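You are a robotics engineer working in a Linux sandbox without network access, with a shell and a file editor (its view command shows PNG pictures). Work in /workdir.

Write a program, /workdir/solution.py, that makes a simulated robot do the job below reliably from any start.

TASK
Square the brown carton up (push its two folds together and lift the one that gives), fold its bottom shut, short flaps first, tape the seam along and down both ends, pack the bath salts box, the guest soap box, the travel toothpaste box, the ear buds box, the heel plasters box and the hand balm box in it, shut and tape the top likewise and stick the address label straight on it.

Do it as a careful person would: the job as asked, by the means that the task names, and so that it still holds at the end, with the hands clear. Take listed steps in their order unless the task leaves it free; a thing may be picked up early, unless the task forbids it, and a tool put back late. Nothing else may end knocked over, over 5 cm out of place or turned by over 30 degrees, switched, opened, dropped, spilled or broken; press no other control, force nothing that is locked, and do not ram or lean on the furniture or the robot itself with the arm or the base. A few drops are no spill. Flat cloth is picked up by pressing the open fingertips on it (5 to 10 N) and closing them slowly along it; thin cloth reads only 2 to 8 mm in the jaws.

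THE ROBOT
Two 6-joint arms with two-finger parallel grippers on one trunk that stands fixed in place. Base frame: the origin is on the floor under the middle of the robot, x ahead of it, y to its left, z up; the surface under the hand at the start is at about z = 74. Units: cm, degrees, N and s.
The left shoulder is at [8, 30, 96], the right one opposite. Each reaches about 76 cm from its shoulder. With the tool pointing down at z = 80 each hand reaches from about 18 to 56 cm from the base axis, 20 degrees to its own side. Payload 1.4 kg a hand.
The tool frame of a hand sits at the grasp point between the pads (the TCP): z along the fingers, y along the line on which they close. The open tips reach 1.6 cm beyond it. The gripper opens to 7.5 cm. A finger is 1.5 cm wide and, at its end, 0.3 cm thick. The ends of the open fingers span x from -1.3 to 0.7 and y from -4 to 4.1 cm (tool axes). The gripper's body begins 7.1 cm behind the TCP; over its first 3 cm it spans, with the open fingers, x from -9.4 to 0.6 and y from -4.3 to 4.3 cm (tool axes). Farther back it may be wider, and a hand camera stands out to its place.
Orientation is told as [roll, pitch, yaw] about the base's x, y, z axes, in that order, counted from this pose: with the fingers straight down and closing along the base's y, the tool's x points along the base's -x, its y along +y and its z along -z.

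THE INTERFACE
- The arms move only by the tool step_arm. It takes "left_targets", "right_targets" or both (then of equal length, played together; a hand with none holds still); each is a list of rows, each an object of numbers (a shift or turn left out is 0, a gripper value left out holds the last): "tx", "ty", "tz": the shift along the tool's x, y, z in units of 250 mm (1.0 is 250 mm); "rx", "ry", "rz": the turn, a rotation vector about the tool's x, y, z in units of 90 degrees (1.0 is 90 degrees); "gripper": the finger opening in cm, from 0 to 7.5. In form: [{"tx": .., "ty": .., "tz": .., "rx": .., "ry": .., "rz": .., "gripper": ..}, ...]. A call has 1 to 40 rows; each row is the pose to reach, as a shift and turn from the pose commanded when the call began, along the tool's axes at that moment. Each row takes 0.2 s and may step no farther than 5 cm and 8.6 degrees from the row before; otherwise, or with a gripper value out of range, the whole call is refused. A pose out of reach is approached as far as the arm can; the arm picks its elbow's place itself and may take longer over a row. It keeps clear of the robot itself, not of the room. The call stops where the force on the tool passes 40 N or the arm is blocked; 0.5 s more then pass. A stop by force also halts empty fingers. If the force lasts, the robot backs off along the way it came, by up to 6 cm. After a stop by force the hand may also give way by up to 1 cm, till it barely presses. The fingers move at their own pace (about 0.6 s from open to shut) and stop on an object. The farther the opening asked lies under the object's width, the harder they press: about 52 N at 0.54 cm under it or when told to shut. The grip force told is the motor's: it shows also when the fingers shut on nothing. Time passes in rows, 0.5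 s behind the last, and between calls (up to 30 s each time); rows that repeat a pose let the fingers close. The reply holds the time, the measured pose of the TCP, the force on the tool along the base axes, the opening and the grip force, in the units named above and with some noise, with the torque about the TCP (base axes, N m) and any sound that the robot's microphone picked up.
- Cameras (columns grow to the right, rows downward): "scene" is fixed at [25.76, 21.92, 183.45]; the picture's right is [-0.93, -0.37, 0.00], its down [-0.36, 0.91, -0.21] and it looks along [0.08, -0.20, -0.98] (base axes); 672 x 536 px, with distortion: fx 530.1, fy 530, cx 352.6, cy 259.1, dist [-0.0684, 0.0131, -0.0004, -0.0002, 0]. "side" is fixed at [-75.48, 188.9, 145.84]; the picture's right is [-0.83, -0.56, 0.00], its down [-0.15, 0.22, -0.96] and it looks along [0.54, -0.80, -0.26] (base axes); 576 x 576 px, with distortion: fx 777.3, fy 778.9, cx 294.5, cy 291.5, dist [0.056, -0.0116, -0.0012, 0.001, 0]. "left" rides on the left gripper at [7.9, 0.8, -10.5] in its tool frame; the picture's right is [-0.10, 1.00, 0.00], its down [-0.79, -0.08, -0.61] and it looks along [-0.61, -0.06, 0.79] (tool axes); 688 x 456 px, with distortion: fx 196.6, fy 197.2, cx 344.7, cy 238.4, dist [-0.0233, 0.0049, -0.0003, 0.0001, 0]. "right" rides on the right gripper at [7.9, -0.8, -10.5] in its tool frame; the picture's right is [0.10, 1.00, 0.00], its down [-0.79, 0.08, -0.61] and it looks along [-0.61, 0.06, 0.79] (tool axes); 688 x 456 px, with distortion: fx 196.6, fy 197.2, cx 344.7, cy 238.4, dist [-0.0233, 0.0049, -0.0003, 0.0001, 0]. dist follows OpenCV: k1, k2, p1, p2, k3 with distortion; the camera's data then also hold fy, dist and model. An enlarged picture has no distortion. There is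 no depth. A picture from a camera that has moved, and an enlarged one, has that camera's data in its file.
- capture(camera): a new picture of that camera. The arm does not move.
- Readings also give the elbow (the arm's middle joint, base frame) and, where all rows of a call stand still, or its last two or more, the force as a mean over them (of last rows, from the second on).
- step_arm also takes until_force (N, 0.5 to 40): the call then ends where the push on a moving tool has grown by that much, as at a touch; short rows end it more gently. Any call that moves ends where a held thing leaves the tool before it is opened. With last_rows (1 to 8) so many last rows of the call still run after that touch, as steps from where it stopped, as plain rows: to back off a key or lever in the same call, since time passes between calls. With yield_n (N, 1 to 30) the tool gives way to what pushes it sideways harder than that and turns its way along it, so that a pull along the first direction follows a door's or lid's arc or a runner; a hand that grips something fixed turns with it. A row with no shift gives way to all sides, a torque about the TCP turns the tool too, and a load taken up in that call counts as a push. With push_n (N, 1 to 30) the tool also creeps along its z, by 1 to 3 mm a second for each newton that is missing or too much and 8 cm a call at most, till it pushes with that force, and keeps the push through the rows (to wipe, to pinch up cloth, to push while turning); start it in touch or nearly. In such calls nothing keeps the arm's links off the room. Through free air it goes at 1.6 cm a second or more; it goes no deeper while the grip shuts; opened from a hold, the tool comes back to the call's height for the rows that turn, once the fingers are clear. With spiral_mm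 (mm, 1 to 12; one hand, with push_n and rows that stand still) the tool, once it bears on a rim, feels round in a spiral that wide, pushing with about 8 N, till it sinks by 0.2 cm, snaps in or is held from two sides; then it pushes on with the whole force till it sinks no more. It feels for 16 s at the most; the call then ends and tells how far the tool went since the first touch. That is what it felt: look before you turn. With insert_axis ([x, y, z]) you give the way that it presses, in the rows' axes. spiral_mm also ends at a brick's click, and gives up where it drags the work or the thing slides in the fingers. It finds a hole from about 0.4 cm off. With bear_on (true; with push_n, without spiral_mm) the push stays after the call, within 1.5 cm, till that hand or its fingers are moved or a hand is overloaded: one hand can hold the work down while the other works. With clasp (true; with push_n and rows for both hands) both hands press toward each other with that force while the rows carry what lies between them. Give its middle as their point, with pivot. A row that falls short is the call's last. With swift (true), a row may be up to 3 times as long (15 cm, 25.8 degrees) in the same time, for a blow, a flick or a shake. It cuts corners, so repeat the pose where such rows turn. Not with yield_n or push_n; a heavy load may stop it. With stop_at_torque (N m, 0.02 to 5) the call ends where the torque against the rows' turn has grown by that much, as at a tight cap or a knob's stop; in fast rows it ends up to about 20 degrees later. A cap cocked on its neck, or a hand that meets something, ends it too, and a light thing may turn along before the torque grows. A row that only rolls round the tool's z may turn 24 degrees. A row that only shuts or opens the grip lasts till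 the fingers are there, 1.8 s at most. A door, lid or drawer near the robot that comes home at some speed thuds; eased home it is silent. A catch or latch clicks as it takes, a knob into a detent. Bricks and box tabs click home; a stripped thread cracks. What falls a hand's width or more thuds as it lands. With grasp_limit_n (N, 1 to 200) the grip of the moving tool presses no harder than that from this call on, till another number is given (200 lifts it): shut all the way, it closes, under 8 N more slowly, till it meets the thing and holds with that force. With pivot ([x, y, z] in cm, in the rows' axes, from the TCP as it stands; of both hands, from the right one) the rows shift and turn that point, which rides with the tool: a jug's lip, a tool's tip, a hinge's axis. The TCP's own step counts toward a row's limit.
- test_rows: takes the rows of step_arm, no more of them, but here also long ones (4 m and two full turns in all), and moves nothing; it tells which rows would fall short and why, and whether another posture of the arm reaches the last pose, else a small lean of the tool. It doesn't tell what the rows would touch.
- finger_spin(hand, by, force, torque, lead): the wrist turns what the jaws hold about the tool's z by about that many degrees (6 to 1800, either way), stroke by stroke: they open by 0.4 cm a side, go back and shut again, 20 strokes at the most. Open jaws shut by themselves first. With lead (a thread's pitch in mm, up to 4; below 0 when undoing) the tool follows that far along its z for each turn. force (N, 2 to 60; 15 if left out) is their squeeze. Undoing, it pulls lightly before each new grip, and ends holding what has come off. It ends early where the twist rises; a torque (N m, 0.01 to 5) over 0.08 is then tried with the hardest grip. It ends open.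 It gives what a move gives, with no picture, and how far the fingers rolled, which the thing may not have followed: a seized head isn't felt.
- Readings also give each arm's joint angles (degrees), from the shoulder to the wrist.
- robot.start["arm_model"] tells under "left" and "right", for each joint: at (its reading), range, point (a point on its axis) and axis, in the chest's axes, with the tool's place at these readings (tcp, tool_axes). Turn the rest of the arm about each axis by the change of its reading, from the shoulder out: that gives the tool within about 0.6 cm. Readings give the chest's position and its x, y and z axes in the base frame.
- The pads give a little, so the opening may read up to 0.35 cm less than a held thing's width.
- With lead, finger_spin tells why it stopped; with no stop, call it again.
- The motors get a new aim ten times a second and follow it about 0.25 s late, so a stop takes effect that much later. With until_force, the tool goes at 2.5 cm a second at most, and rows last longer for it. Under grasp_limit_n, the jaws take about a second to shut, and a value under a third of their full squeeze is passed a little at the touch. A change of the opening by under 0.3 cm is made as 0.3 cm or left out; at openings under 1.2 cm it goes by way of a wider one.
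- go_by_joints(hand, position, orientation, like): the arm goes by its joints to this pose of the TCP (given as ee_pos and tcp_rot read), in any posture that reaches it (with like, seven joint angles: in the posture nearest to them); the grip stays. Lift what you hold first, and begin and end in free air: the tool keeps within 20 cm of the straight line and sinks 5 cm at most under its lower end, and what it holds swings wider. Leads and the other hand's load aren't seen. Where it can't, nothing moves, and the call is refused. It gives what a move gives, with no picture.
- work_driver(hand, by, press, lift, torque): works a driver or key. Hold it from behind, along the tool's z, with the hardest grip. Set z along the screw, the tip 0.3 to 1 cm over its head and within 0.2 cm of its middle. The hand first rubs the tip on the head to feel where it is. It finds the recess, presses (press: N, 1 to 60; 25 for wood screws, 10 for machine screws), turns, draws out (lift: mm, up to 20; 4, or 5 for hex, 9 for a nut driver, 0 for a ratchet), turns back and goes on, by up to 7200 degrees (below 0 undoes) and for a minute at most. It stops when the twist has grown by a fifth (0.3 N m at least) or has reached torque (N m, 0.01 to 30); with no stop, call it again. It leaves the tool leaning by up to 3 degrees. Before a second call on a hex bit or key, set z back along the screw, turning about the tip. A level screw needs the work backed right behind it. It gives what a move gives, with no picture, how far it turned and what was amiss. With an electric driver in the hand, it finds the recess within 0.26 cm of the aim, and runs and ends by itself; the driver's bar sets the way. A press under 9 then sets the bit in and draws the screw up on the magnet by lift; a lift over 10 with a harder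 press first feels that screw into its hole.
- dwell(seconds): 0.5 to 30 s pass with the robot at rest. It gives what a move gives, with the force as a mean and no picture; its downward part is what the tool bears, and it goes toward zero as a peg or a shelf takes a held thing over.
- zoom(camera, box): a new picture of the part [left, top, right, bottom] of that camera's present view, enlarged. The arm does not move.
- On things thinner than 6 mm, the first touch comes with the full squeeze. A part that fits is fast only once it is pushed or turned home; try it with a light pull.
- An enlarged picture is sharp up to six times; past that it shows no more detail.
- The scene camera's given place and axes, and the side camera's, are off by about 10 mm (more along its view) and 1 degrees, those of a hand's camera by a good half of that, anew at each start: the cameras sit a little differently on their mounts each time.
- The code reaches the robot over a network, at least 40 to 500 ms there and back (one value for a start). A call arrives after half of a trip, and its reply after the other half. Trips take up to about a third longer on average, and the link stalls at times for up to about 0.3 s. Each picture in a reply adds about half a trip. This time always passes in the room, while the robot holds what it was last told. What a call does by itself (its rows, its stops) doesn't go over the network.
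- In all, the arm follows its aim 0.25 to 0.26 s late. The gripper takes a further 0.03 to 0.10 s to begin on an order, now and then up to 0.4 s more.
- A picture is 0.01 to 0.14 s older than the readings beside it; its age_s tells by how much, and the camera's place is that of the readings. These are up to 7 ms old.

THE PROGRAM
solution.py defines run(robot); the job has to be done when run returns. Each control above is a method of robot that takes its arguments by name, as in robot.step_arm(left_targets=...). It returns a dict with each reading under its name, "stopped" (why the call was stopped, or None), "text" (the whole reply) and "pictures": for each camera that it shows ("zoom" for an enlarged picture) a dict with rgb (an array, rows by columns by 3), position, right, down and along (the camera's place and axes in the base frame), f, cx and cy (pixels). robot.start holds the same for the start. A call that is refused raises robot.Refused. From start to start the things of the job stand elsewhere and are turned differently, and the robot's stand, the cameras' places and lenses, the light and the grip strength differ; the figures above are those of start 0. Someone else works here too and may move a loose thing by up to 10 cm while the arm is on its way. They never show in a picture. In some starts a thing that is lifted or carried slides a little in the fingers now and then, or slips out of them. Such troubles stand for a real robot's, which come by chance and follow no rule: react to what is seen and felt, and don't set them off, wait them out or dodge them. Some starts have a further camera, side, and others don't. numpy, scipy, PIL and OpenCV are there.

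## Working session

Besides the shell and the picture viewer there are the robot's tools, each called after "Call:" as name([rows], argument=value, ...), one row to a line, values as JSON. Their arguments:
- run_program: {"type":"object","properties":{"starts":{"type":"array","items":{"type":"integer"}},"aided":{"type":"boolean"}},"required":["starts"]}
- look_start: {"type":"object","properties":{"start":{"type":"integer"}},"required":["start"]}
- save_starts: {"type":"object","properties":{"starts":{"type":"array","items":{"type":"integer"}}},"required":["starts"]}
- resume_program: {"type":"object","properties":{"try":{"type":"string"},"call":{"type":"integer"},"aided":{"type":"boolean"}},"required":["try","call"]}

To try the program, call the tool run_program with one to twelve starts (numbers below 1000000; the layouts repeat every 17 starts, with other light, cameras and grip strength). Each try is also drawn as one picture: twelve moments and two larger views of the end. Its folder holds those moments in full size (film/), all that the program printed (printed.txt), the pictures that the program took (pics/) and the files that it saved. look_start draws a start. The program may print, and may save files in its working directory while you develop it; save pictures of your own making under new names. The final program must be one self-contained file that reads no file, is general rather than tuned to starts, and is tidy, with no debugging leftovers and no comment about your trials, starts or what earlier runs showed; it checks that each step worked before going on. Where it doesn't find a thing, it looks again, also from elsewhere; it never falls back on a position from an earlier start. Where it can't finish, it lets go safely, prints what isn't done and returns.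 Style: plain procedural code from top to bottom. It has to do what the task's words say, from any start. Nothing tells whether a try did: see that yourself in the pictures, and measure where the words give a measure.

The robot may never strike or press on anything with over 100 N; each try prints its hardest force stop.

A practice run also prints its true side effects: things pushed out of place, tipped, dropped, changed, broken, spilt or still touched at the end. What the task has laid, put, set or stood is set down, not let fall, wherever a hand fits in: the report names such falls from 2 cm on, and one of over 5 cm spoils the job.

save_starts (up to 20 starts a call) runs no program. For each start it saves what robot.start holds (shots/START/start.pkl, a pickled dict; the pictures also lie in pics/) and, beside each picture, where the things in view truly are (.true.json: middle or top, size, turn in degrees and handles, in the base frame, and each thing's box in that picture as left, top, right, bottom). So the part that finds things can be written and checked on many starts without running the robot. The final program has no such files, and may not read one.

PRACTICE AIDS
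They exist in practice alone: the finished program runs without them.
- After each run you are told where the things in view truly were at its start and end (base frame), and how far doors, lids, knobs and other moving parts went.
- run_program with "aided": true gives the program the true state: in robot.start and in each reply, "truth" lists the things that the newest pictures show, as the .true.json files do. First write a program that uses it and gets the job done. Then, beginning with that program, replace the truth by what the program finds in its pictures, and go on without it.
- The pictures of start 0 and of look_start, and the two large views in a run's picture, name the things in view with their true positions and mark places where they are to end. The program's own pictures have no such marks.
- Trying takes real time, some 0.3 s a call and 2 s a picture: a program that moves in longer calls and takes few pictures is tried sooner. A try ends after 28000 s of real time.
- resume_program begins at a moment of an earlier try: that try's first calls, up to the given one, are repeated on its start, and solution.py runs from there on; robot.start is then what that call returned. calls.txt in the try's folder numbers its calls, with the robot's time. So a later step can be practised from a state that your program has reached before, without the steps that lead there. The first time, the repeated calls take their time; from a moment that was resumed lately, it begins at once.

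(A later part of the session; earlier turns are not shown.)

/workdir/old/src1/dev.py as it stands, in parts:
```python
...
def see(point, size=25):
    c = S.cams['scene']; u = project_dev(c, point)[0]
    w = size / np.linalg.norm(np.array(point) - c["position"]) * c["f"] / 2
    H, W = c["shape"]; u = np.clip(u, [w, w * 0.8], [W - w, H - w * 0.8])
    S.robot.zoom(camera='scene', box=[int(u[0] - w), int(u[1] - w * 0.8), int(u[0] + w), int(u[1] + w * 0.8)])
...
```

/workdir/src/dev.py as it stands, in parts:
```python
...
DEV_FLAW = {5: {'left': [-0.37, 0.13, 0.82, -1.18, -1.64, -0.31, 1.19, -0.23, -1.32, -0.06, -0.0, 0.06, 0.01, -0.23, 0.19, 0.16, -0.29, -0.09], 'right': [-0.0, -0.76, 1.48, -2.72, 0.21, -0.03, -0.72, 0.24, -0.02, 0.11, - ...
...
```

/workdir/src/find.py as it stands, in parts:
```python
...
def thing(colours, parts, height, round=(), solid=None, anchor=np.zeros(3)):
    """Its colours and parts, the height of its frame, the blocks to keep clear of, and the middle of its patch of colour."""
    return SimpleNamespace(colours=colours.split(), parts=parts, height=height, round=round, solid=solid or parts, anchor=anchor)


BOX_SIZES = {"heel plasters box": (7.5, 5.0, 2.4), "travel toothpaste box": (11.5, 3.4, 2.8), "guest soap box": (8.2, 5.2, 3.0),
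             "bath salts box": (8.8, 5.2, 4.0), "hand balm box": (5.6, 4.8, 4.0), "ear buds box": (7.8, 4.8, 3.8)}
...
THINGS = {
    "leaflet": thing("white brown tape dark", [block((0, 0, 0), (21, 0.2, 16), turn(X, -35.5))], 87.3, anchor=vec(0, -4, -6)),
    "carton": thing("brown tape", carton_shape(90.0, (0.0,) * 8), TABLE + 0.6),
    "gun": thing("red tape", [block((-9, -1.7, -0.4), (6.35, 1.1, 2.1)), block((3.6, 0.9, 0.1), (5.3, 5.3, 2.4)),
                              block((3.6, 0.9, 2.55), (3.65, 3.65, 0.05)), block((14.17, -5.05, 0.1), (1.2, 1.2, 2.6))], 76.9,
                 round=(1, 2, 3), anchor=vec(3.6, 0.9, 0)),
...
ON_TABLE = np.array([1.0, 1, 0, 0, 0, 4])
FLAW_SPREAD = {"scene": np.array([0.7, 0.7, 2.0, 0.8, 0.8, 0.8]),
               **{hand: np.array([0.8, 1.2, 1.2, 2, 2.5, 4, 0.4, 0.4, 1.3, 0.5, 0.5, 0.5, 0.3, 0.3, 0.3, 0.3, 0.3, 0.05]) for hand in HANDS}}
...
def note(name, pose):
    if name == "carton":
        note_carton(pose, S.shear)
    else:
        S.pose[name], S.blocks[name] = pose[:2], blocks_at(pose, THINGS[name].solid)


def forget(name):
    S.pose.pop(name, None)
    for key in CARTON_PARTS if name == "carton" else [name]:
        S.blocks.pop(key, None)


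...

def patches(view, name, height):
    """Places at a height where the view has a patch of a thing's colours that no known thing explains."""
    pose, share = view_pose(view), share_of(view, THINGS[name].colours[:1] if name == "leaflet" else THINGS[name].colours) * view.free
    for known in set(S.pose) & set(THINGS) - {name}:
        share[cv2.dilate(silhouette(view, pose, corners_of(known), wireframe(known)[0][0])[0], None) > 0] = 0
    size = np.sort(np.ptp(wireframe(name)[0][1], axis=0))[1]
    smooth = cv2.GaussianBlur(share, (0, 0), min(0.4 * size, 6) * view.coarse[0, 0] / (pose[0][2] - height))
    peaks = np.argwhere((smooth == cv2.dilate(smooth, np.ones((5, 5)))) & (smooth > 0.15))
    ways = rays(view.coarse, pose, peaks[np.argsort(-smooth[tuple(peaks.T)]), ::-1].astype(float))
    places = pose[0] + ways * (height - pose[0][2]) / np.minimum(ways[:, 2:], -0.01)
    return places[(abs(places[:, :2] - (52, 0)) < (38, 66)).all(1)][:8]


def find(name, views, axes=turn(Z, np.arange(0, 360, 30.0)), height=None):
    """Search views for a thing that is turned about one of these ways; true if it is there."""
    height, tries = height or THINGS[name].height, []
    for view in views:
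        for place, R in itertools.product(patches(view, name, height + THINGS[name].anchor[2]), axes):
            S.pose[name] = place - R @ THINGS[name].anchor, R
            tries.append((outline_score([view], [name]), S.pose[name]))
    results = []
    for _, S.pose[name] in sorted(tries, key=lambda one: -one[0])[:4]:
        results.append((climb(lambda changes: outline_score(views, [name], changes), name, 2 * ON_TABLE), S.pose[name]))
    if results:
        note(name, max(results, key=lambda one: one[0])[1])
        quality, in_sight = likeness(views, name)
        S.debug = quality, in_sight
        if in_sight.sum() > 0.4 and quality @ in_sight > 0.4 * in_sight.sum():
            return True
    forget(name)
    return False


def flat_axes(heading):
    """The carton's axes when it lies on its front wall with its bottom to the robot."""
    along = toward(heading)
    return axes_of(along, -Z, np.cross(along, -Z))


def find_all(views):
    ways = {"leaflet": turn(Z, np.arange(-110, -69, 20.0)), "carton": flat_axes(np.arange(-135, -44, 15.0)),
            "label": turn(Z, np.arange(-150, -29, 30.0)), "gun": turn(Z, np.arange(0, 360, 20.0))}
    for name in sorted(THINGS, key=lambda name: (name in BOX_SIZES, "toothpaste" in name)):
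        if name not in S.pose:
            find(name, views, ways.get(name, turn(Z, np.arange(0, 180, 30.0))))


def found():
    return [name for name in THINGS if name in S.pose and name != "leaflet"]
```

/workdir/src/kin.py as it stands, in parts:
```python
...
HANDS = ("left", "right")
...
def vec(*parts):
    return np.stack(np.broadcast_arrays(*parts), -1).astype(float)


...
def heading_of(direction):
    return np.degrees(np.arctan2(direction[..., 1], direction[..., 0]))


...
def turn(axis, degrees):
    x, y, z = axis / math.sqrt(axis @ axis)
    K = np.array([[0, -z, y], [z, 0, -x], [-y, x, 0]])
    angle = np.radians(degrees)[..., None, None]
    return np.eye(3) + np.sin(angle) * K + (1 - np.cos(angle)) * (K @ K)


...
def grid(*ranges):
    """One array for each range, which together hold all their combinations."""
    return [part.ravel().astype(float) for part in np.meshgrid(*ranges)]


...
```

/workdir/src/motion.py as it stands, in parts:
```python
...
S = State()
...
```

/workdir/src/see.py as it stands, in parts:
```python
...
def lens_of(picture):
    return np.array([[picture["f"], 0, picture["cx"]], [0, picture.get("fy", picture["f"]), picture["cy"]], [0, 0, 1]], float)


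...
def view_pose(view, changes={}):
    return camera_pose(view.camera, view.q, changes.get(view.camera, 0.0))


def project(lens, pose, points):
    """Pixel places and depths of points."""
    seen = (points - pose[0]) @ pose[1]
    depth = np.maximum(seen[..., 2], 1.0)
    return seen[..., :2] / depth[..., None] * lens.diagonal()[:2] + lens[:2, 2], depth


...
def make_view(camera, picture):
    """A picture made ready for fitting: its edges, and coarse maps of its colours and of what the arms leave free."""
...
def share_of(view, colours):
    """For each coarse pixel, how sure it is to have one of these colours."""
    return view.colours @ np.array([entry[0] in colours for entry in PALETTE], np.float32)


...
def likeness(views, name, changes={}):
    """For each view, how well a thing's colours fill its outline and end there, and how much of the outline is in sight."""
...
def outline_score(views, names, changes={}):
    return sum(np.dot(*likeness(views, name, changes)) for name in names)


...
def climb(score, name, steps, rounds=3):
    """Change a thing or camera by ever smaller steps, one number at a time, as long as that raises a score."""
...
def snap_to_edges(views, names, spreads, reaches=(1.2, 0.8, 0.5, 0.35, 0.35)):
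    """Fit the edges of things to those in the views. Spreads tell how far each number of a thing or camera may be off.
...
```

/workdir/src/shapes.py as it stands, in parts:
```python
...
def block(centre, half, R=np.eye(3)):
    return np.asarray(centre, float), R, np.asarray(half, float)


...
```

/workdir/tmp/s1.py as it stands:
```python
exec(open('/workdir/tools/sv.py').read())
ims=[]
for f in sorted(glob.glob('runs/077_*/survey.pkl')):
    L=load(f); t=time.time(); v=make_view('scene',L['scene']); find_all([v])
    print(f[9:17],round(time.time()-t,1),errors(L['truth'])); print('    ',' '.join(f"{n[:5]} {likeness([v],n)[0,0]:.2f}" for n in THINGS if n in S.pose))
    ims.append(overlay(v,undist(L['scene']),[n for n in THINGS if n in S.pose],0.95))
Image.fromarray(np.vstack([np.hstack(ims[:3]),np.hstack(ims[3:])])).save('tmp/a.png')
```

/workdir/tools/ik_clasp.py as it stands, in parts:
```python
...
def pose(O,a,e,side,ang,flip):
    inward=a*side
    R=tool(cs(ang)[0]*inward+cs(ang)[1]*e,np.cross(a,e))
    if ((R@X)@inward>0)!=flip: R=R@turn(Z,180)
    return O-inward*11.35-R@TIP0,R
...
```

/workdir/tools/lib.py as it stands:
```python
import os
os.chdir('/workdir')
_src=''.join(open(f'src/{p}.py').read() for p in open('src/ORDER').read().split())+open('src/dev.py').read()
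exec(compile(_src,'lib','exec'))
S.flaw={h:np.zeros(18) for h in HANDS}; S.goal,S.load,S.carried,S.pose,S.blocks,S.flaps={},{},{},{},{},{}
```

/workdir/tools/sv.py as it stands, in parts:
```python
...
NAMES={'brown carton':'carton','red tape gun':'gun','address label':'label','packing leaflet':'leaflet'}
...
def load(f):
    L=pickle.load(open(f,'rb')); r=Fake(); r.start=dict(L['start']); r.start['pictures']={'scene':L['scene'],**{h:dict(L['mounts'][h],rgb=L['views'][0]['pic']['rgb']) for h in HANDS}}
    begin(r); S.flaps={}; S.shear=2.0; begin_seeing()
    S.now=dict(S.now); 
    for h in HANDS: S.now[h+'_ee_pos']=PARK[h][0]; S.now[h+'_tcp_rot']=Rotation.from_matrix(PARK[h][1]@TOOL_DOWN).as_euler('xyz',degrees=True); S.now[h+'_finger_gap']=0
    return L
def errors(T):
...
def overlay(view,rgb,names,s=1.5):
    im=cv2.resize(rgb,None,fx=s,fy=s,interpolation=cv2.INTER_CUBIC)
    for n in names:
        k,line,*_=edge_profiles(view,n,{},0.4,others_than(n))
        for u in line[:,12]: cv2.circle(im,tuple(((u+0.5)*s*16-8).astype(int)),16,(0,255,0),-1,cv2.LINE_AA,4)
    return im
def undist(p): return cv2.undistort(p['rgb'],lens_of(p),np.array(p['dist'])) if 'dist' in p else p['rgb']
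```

View /workdir/tmp/a.png

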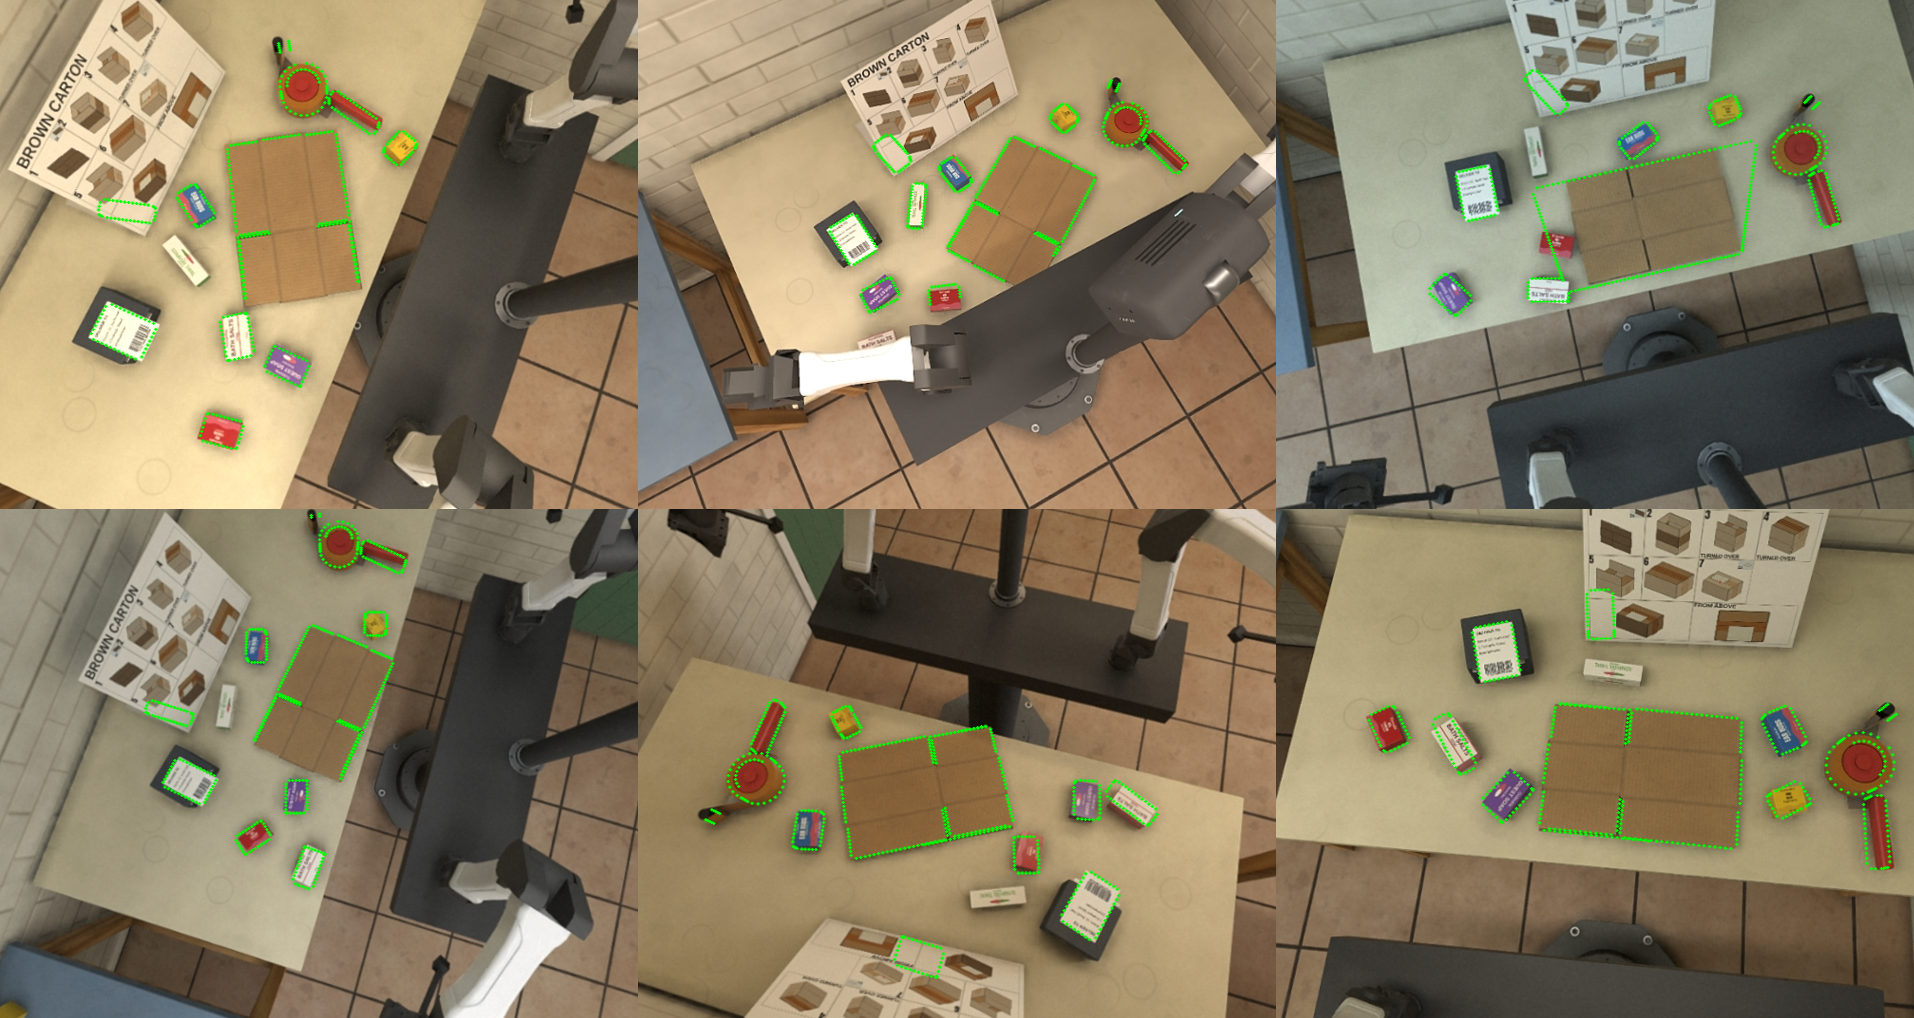

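```bash
cd /workdir && cat > tmp/s2.py <<'E'
exec(open('/workdir/tools/sv.py').read())
COL={'table':(150,150,120),'floor':(160,110,100),'dark':(30,30,30),'white':(255,255,255),'brown':(150,90,20),'tape':(255,130,0),'red':(255,0,0),'pink':(255,130,180),'purple':(150,0,200),'blue':(0,60,255),'yellow':(255,255,0),'green':(0,200,0)}
def cmap(v,s=3.7):
    im=(v.colours@np.array([COL[e[0]] for e in PALETTE],np.float32)); im[~v.free]=im[~v.free]*0.3+(0,90,90)
    return cv2.resize(im.astype(np.uint8),None,fx=s,fy=s,interpolation=cv2.INTER_NEAREST)
ims=[]
for f in sorted(glob.glob('runs/077_*/survey.pkl')):
    L=load(f); v=make_view('scene',L['scene']); ims.append(cmap(v)); print(f, L['truth'].get('packing leaflet'), [k for k in L['truth'] if 'leaf' in k])
Image.fromarray(np.vstack([np.hstack(ims[:3]),np.hstack(ims[3:])])).save('tmp/a.png')
E
python3 tmp/s2.py
```

```text
runs/077_start0/survey.pkl None []
runs/077_start10/survey.pkl {'name': 'packing leaflet', 'centre': [71.8, -1.3, 87.3], 'size': [42.0, 19.3, 26.5], 'yaw': -82.0, 'tilt': 0, 'foot_top_z': [74.0, 100.5]} ['packing leaflet']
runs/077_start12/survey.pkl None []
runs/077_start14/survey.pkl None []
runs/077_start4/survey.pkl None []
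runs/077_start5/survey.pkl None []
```

View /workdir/tmp/a.png

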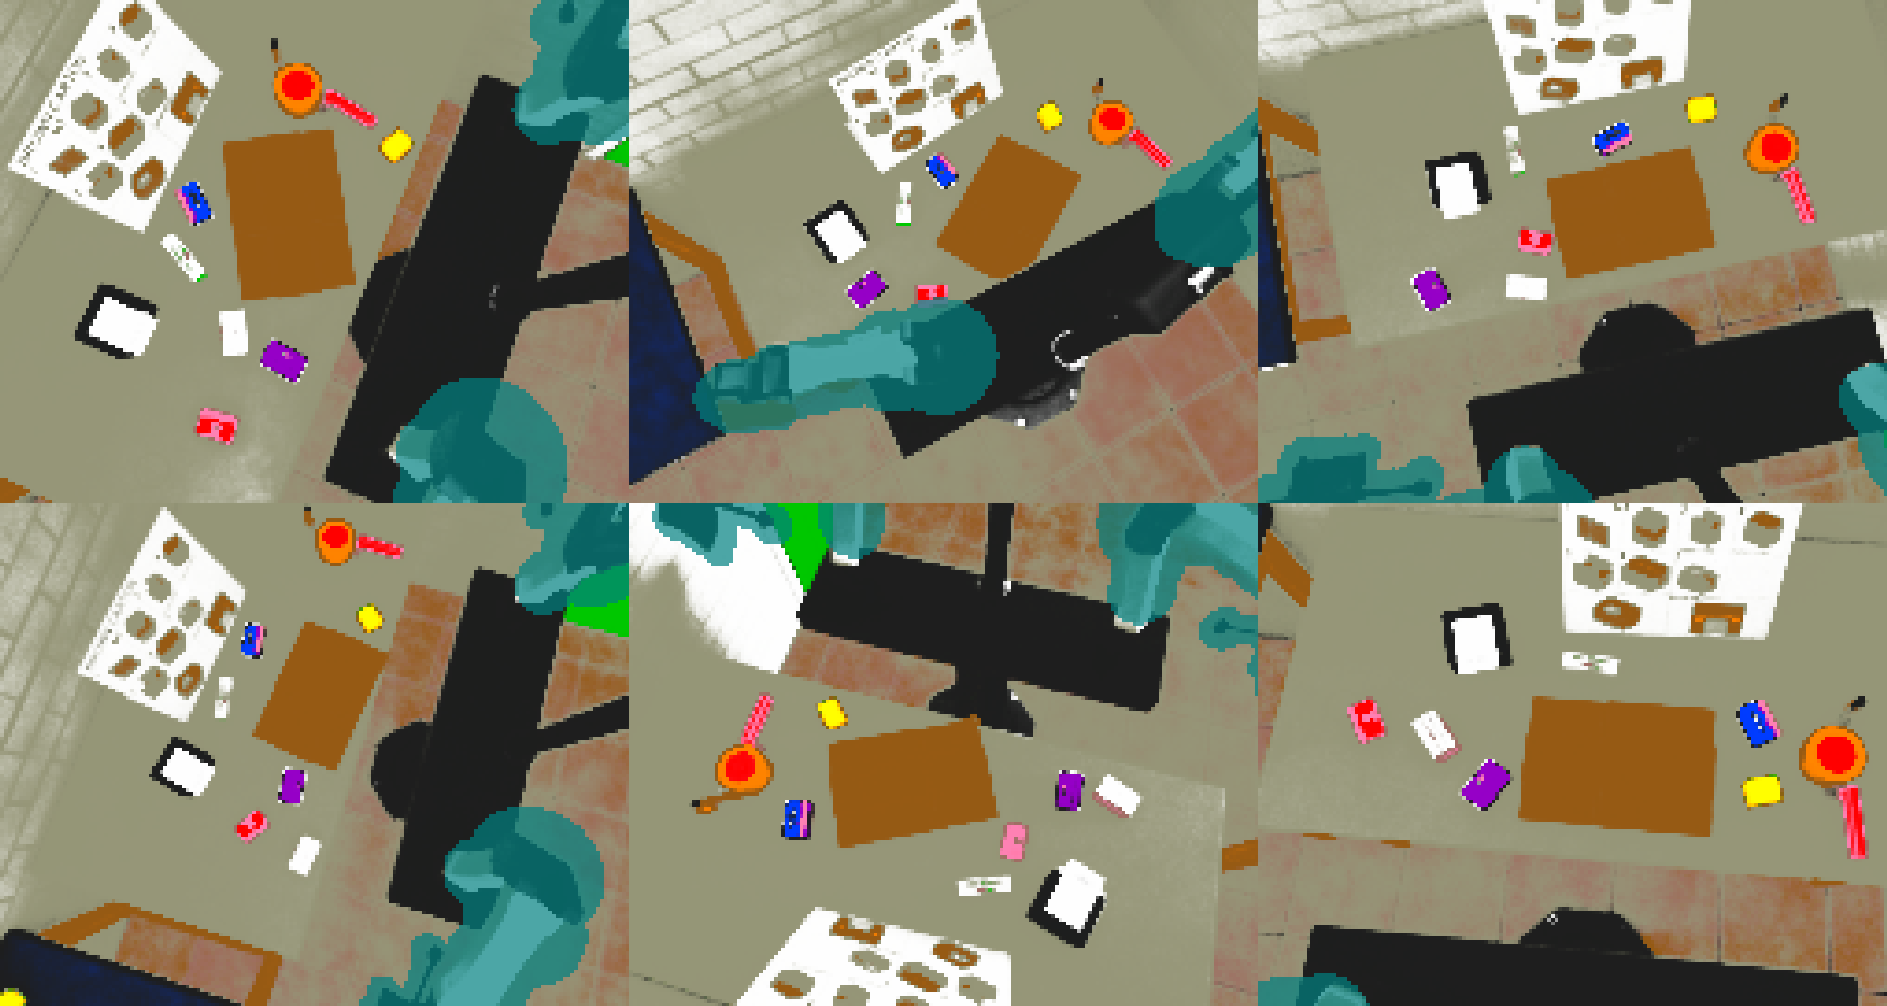

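```bash
cd /workdir && python3 - <<'E'
s=open('src/find.py').read()
a=s.index('    "leaflet": thing('); b=s.index('    "carton": thing(')
leaf=s[a:b].replace("white brown tape dark","white")
s=s[:a]+s[b:]
s=s.replace('    "gun": thing(',leaf+'    "gun": thing(',1)
s=s.replace('THINGS[name].colours[:1] if name == "leaflet" else THINGS[name].colours','THINGS[name].colours')
open('src/find.py','w').write(s)
E
cat > tmp/s3.py <<'E'
exec(open('/workdir/tools/sv.py').read())
ims=[]
for f in sorted(glob.glob('runs/077_*/survey.pkl')):
    L=load(f); v=make_view('scene',L['scene']); find('carton',[v],flat_axes(np.arange(-135, -44, 15.0)))
    print(patches(v,'leaflet',81.3).round(0).tolist())
    fg=forget; forget=lambda n:None
    print(find('leaflet',[v],turn(Z, np.arange(-110, -69, 20.0))),S.debug,S.pose['leaflet'][0],heading_of(S.pose['leaflet'][1][:,0]))
    ims.append(overlay(v,undist(L['scene']),[n for n in THINGS if n in S.pose],0.95))
Image.fromarray(np.vstack([np.hstack(ims[:3]),np.hstack(ims[3:])])).resize((1400,746)).save('tmp/a.png')
E
python3 tmp/s3.py
```

```text
[[90.0, -23.0, 81.0], [67.0, 33.0, 81.0], [45.0, 26.0, 81.0], [32.0, 54.0, 81.0]]
False (array([0.23]), array([0.77])) [ 91.53 -23.36  87.3 ] -57.99999999999999
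[[80.0, -13.0, 81.0], [46.0, 34.0, 81.0]]
False (array([0.21]), array([0.89])) [80.47 -9.67 87.3 ] -78.0
[[63.0, 37.0, 81.0], [38.0, 27.0, 81.0]]
False (array([0.1]), array([1.])) [66.32 39.33 87.3 ] -117.99999999999999
[[90.0, -19.0, 81.0], [71.0, 28.0, 81.0], [37.0, 39.0, 81.0]]
False (array([0.36]), array([0.99])) [ 85.92 -13.63  87.3 ] -89.99999999999999
[[14.0, -60.0, 81.0], [88.0, -9.0, 81.0], [61.0, 33.0, 81.0], [39.0, 40.0, 81.0]]
True (array([0.44]), array([0.99])) [ 19.13 -54.64  87.3 ] -130.0
[[69.0, 25.0, 81.0], [51.0, 30.0, 81.0]]
False (array([0.09]), array([1.])) [57.16 33.99 87.3 ] -93.99999999999999
```

View /workdir/tmp/a.png

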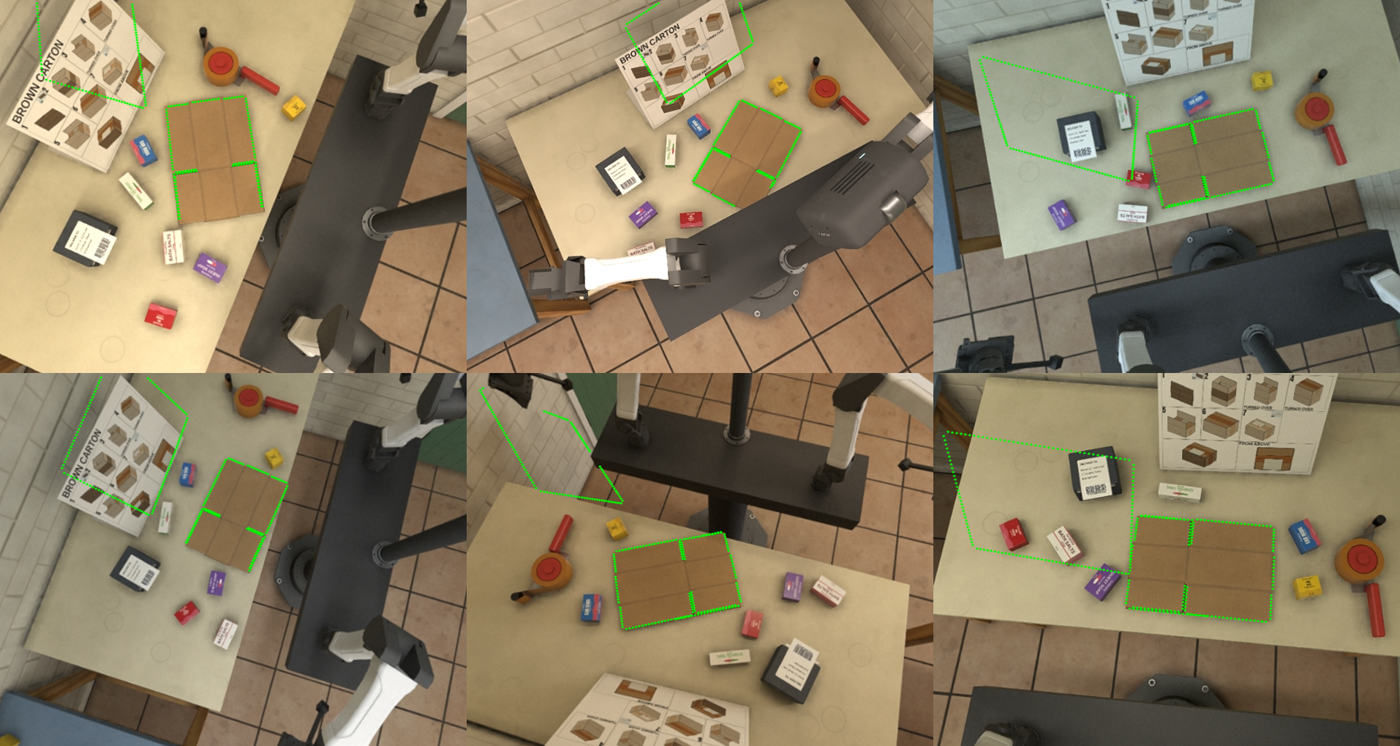

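```bash
cd /workdir && python3 - <<'E'
import json,glob
for n in range(34):
    for f in glob.glob(f'shots/{n}/**/*.true.json',recursive=True):
        t=[t for t in json.load(open(f)) if 'leaf' in t['name']] if isinstance(json.load(open(f)),list) else None
        if t is None: print(json.load(open(f)).keys()); raise SystemExit
        if t: print(n,n%17,t[0]['centre'],t[0]['yaw'],t[0]['size']); break
E
ls shots/0 shots/0/pics
```

```text
dict_keys(['time_s', 'things'])
shots/0:
pics
start.pkl

shots/0/pics:
000_left.json
000_left.png
000_left.true.json
000_right.json
000_right.png
000_right.true.json
000_scene.json
000_scene.png
000_scene.true.json
000_side.json
000_side.png
000_side.true.json
```

```bash
cd /workdir && python3 - <<'E'
import json,glob
for n in range(34):
    for f in glob.glob(f'shots/{n}/**/*.true.json',recursive=True):
        t=[t for t in json.load(open(f))['things'] if 'leaf' in t['name']]
        if t: print(n,n%17,t[0]['centre'],t[0]['yaw'],end='; '); break
E
```

```text
(no output)
```

```bash
cd /workdir && python3 - <<'E'
s=open('src/find.py').read()
a=s.index('def find(name'); b=s.index('def flat_axes')
s=s[:a]+'''def find(name, views, axes=turn(Z, np.arange(0, 180, 30.0)), places=None):
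    """Search views for a thing that is turned about one of these ways; true if it is there."""
    tries, anchor = [], THINGS[name].anchor
    for view in views:
        for place, R in itertools.product(patches(view, name) if places is None else places, axes):
            S.pose[name] = place - R @ anchor, R
            tries.append((outline_score([view], [name]), S.pose[name]))
    results = []
    for _, S.pose[name] in sorted(tries, key=lambda one: -one[0])[:4]:
        results.append((climb(lambda changes: outline_score(views, [name], changes), name, 2 * ON_TABLE), S.pose[name]))
    if results:
        note(name, max(results, key=lambda one: one[0])[1])
        quality, in_sight = likeness(views, name)
        S.debug = quality, in_sight
        if in_sight.sum() > 0.25 and quality @ in_sight > 0.35 * in_sight.sum():
            return True
    forget(name)
    return False


'''+s[b:]
s=s.replace('''def patches(view, name, height):
    """Places at a height where the view has a patch of a thing's colours that no known thing explains."""
    pose, share = view_pose(view), share_of(view, THINGS[name].colours) * view.free
''','''def patches(view, name):
    """Places where the view has a patch of a thing's colours that no known thing explains."""
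    pose, share, height = view_pose(view), share_of(view, THINGS[name].colours) * view.free, THINGS[name].height
''')
s=s.replace(", 87.3, anchor=vec(0, -4, -6)),",", 87.3),")
a=s.index('def find_all'); b=s.index('def found')
s=s[:a]+'''def find_all(views):
    hints = {"carton": [flat_axes(np.arange(-135, -44, 15.0))], "label": [turn(Z, np.arange(-150, -29, 30.0))],
             "leaflet": [turn(Z, vec(-90)), vec(*grid(np.arange(66, 100, 6), np.arange(-30, 31, 10), 87.3))],
             "gun": [turn(Z, np.arange(0, 360, 20.0))]}
    for name in sorted(THINGS, key=lambda name: (name in BOX_SIZES, "toothpaste" in name)):
        if name not in S.pose:
            find(name, views, *hints.get(name, ()))


'''+s[b:]
open('src/find.py','w').write(s)
E
sed -i 's/^Image.fromarray(np.vstack(\(.*\))).save/Image.fromarray(np.vstack(\1)).resize((1500,800)).save/' tmp/s1.py; sed -i "s/    ims.append/    print('   ',S.pose.get('leaflet',[0])[0]); ims.append/" tmp/s1.py; python3 tmp/s1.py
```

```text
start0/s 0.6 bath  3.2,-0.6,4 | carto 2.9,-1.6,-1 | ear b 3.5,-1.7,5 | guest 2.8,-0.1,4 | gun 2.4,-2.7,-6 | hand  1.9,-1.5,5 | heel  2.9,-0.3,2 | label 3.9,-0.5,-1 | trave 3.3,-1.3,2
     carto 0.95 leafl 0.53 gun 0.57 label 0.92 heel  0.78 trave 0.69 guest 0.82 bath  0.77 hand  0.65 ear b 0.61
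    [82.  -8.  87.3]
start10/ 0.5 bath  29.3,-24.7,81 | carto 1.0,-0.4,2 | ear b 0.6,0.1,-1 | guest 0.2,-0.4,-13 | gun 2.3,-0.2,-1 | hand  1.7,-0.4,13 | heel  1.7,-0.9,3 | label 0.4,-0.3,-2 | leafl 0.7,0.3,-2 | trave MISSING
     carto 0.89 leafl 0.52 gun 0.55 label 0.90 heel  0.60 guest 0.73 bath  0.48 hand  0.63 ear b 0.61
    [72.5 -1.  87.3]
start12/ 0.5 bath  1.1,-0.4,1 | carto 1.1,-1.2,0 | ear b 2.1,-1.2,2 | guest 0.7,-0.0,18 | gun 1.5,-1.5,-5 | hand  1.4,-0.9,14 | heel  1.0,-0.4,-13 | label 1.0,-0.3,0 | trave 1.6,-0.9,2
     carto 0.93 leafl 0.43 gun 0.52 label 0.90 heel  0.76 trave 0.44 guest 0.69 bath  0.77 hand  0.67 ear b 0.55
    [80.   2.  87.3]
start14/ 0.5 bath  -0.6,0.1,-3 | carto -0.0,-0.6,0 | ear b 0.2,-0.7,11 | guest -0.5,-0.3,12 | gun 0.7,-0.3,-8 | hand  0.1,-0.8,59 | heel  -0.0,-0.1,-6 | label -0.4,-0.3,5 | trave -0.4,0.3,0
     carto 0.87 leafl 0.52 gun 0.52 label 0.90 heel  0.73 trave 0.45 guest 0.79 bath  0.77 hand  0.62 ear b 0.52
    [85.5 -5.  87.3]
start4/s 0.5 bath  -0.4,0.3,-14 | carto 0.7,-0.6,1 | ear b 1.4,-0.4,-2 | guest 0.2,0.1,9 | gun 1.1,-0.3,2 | hand  1.2,-0.0,2 | heel  1.7,-0.7,16 | label 0.7,-0.3,-2 | trave 1.3,-0.8,-5
     carto 0.94 leafl 0.47 gun 0.52 label 0.90 heel  0.62 trave 0.55 guest 0.63 bath  0.67 hand  0.68 ear b 0.50
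    [81.   2.5 87.3]
start5/s 0.6 bath  0.1,-0.1,4 | carto -0.2,-0.6,0 | ear b 0.5,-0.4,0 | guest -0.7,-0.4,-5 | gun 0.9,-0.4,-3 | hand  0.6,-0.7,17 | heel  -0.7,-1.3,3 | label -0.6,-0.3,2 | trave 0.1,-0.5,9
     carto 0.93 leafl 0.57 gun 0.58 label 0.90 heel  0.78 trave 0.52 guest 0.78 bath  0.65 hand  0.73 ear b 0.66
    [ 85.5 -11.   87.3]
```

View /workdir/tmp/a.png

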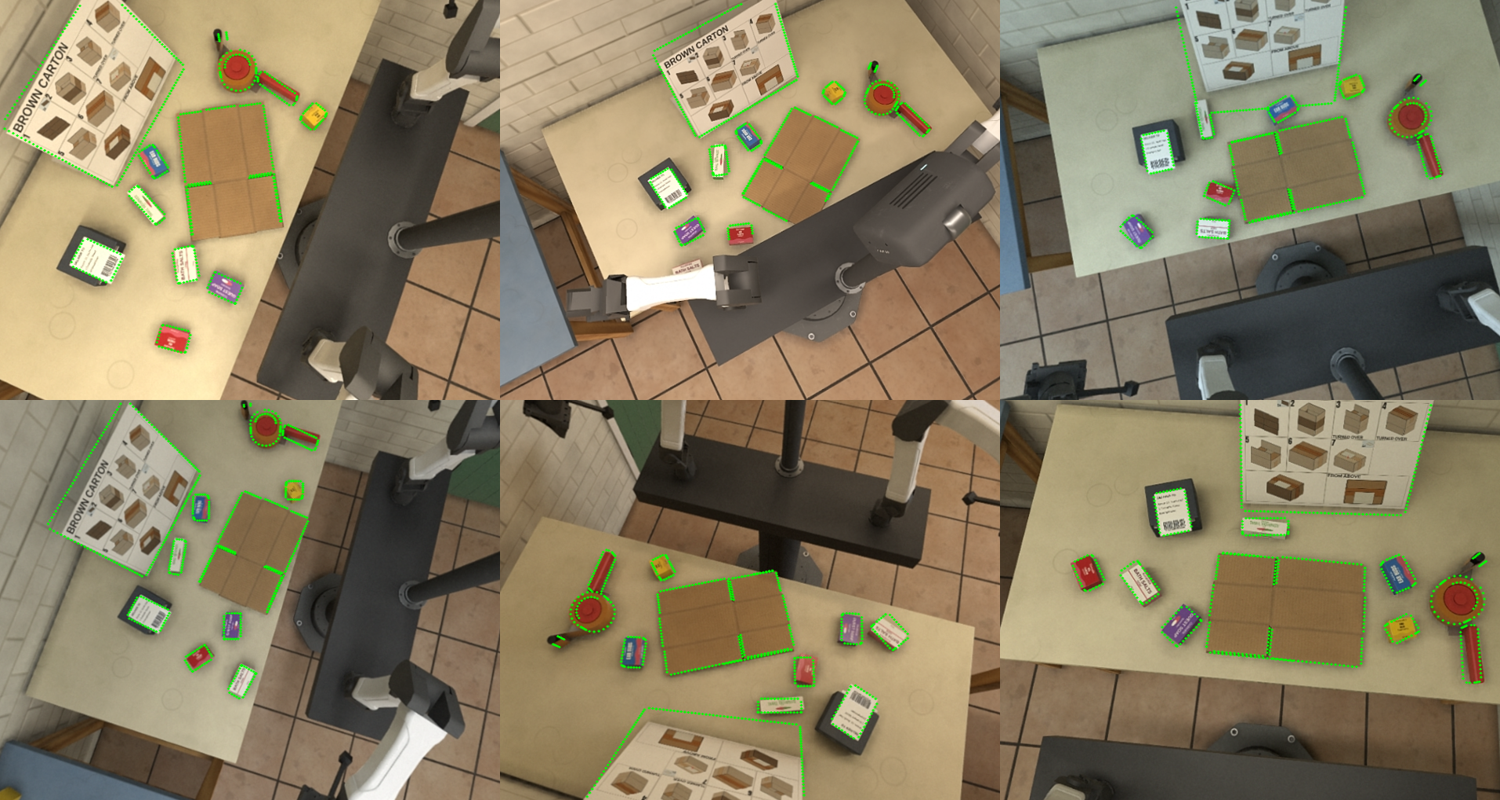

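```bash
cd /workdir && python3 - <<'E'
s=open('src/find.py').read()
s=s.replace('[block((0, 0, 0), (21, 0.2, 16), turn(X, -35.5))]','[block((0, -2.95, 0), (21, 0.2, 14.85), turn(X, -26.8))]')
open('src/find.py','w').write(s)
s=open('src/see.py').read()
s=s.replace("""    return sum(np.dot(*likeness(views, name, changes)) for name in names)""","""    return sum((quality - 0.2) @ in_sight for quality, in_sight in (likeness(views, name, changes) for name in names))""")
open('src/see.py','w').write(s)
E
cat >> tools/sv.py <<'E'
def hand_views(L):
    out=[]; keep=S.now
    for v in L['views']:
        S.now=v['now']; out.append(make_view(v['hand'],v['pic'])); out[-1].rgb=undist(v['pic'])
    S.now=keep; return out
def zoom_views(L):
    out=[]
    for n,p in L['zooms'].items(): out.append(make_view('scene',p)); out[-1].rgb=p['rgb']; out[-1].name=NAMES.get(n,n)
    return out
def sheet(ims,cols,f='tmp/a.png',w=1900):
    H=max(i.shape[0] for i in ims); W=max(i.shape[1] for i in ims)
    ims=[np.pad(i,((0,H-i.shape[0]),(0,W-i.shape[1]),(0,0))) for i in ims]; ims+=[np.zeros_like(ims[0])]*(-len(ims)%cols)
    im=np.vstack([np.hstack(ims[k:k+cols]) for k in range(0,len(ims),cols)]); s=min(1,w/im.shape[1])
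    Image.fromarray(cv2.resize(im,None,fx=s,fy=s,interpolation=cv2.INTER_AREA)).save(f)
E
cat > tmp/s4.py <<'E'
exec(open('/workdir/tools/sv.py').read())
for f in sorted(glob.glob('runs/077_start'+sys.argv[1]+'/survey.pkl')):
    L=load(f); t=time.time(); v=make_view('scene',L['scene']); find_all([v]); print(f)
    Zs=zoom_views(L); H=hand_views(L); print(time.time()-t)
    for z in Zs:
        if z.name in S.pose: climb(lambda c: outline_score([z],[z.name],c), z.name, 2*ON_TABLE)
    print('zoom',errors(L['truth']),time.time()-t)
    for h in HANDS:
        own=[x for x in H if x.camera==h]; b=outline_score(own,found())
        a=climb(lambda c: outline_score(own,found(),c),h,np.r_[2,2,2,3,3,3,np.zeros(12)],2); print(h,round(b,1),round(a,1),S.flaw[h][:6],time.time()-t)
    q=snap_to_edges([v]+Zs+H,found(),{**FLAW_SPREAD,**{n:ON_TABLE*3 for n in found()}},(1.6,1.2,1.0,0.8,0.5,0.35,0.35))
    print('snap',errors(L['truth']),time.time()-t); print({k[:5]:round(x,2) for k,x in q.items()})
    for k in S.flaw: print('  ',k,S.flaw[k])
sheet([overlay(x,x.rgb,found(),1) for x in H[::2]+H[1::2]][:9],3)
E
python3 tmp/s4.py 5; python3 -c "
exec(open('/workdir/tools/lib.py').read()); print(DEV_FLAW[5])"
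```

```text
runs/077_start5/survey.pkl
1.8759644031524658
zoom bath  -0.4,-0.6,0 | carto -0.2,-0.6,0 | ear b 0.0,-0.4,2 | guest -0.2,-0.4,-1 | gun 0.9,-0.4,-3 | hand  0.6,-0.2,1 | heel  -1.2,-0.8,3 | label -0.6,-0.3,2 | trave -0.4,-0.5,-1 1.9884719848632812
left 11.0 11.3 [1. 0. 0. 0. 0. 0.] 3.352710485458374
right 8.8 12.2 [ 0. -1.  0.  0.  0.  0.] 5.118920803070068
snap bath  0.4,0.5,1 | carto 0.5,0.3,0 | ear b 0.9,0.2,1 | guest 0.4,0.4,0 | gun 1.1,0.3,0 | hand  0.9,0.2,1 | heel  0.2,0.5,1 | label 0.5,0.5,1 | trave 0.7,0.5,0 10.334671974182129
{'carto': 0.9, 'gun': 0.74, 'label': 0.92, 'heel ': 0.75, 'trave': 0.75, 'guest': 0.87, 'bath ': 0.9, 'hand ': 0.78, 'ear b': 0.8}
   left [ 0.18  1.46 -0.36 -0.98 -1.69 -0.23 -0.43 -0.15 -1.92 -0.03  0.17  0.32 -0.03 -0.24  0.24  0.02 -0.63  0.  ]
   right [ 0.3   2.04 -0.27 -2.84  0.41 -0.02  0.11  0.65  0.21 -0.71 -0.29 -0.27 -0.24  0.17  0.37  0.08 -1.26  0.  ]
   scene [ 0.14 -1.12 -0.67 -0.09 -0.46  0.21]
{'left': [-0.37, 0.13, 0.82, -1.18, -1.64, -0.31, 1.19, -0.23, -1.32, -0.06, -0.0, 0.06, 0.01, -0.23, 0.19, 0.16, -0.29, -0.09], 'right': [-0.0, -0.76, 1.48, -2.72, 0.21, -0.03, -0.72, 0.24, -0.02, 0.11, -0.7, -0.03, -0.35, 0.16, 0.3, -0.46, -0.4, -0.0]}
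```

View /workdir/tmp/a.png

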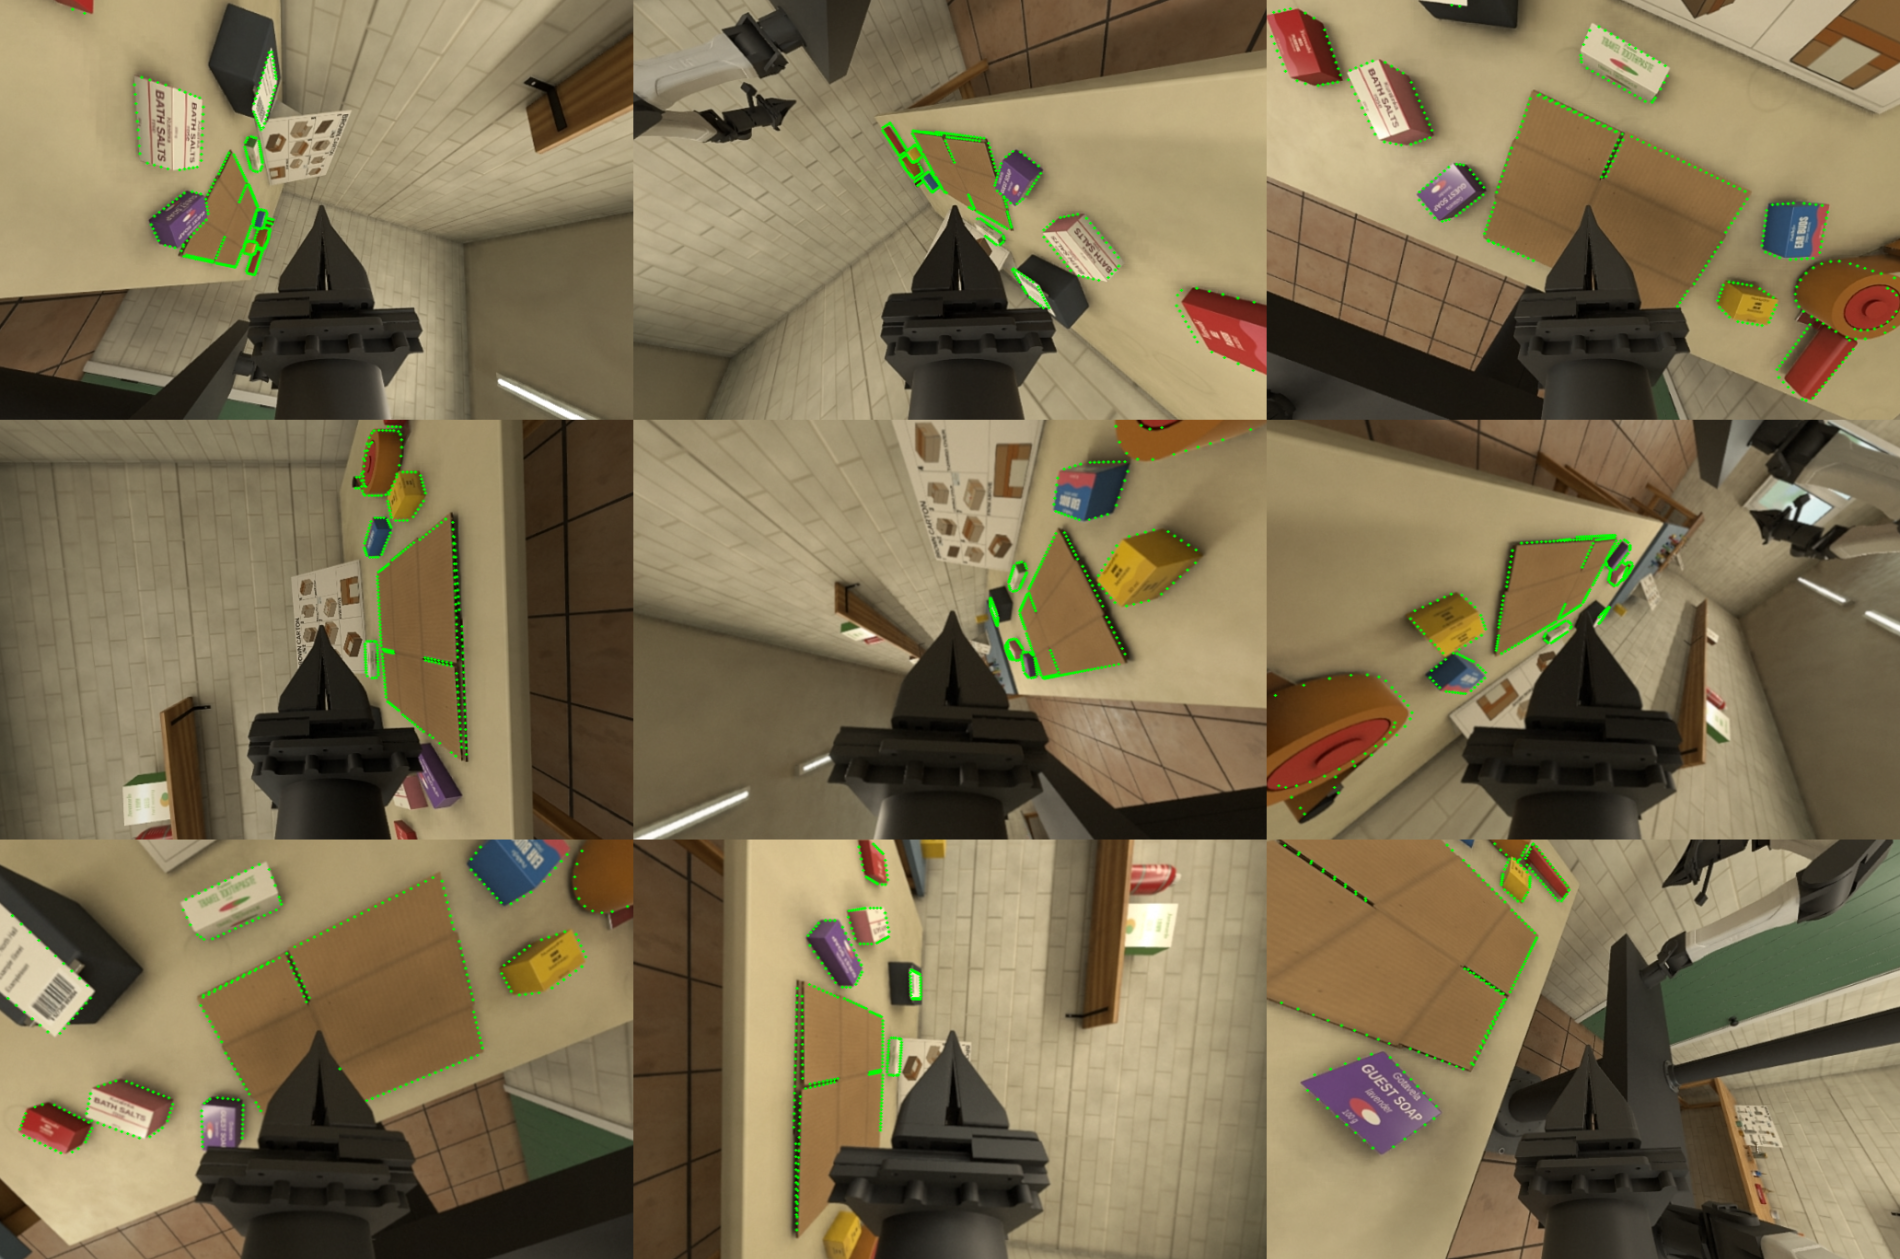

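```bash
cd /workdir && cat > tmp/s5.py <<'E'
exec(open('/workdir/tools/sv.py').read())
ims=[]
for n in (5,0,4):
  L=load(f'runs/077_start{n}/survey.pkl'); st=pickle.load(open(f'shots/{n}/start.pkl','rb'))
  for h in HANDS:
    for p,g in ((st['pictures'][h],7.5),([v for v in L['views'] if v['hand']==h][4]['pic'],0)):
        im=undist(p); s=4; x0,y0=255,190
        im=cv2.resize(im[y0:y0+130,x0:x0+180],None,fx=s,fy=s,interpolation=cv2.INTER_CUBIC)
        P=np.array([(x,sg*(g/2+dy),1.6) for x in (0.55,-0.95) for sg in (1,-1) for dy in (0,0.3)])
        for u in project(lens_of(p),S.mount[h],P)[0]: cv2.circle(im,tuple(((u-(x0,y0)+0.5)*s).astype(int)),2,(0,255,0),-1)
        ims.append(im)
sheet(ims,4)
E
python3 tmp/s5.py
```

```text
(no output)
```

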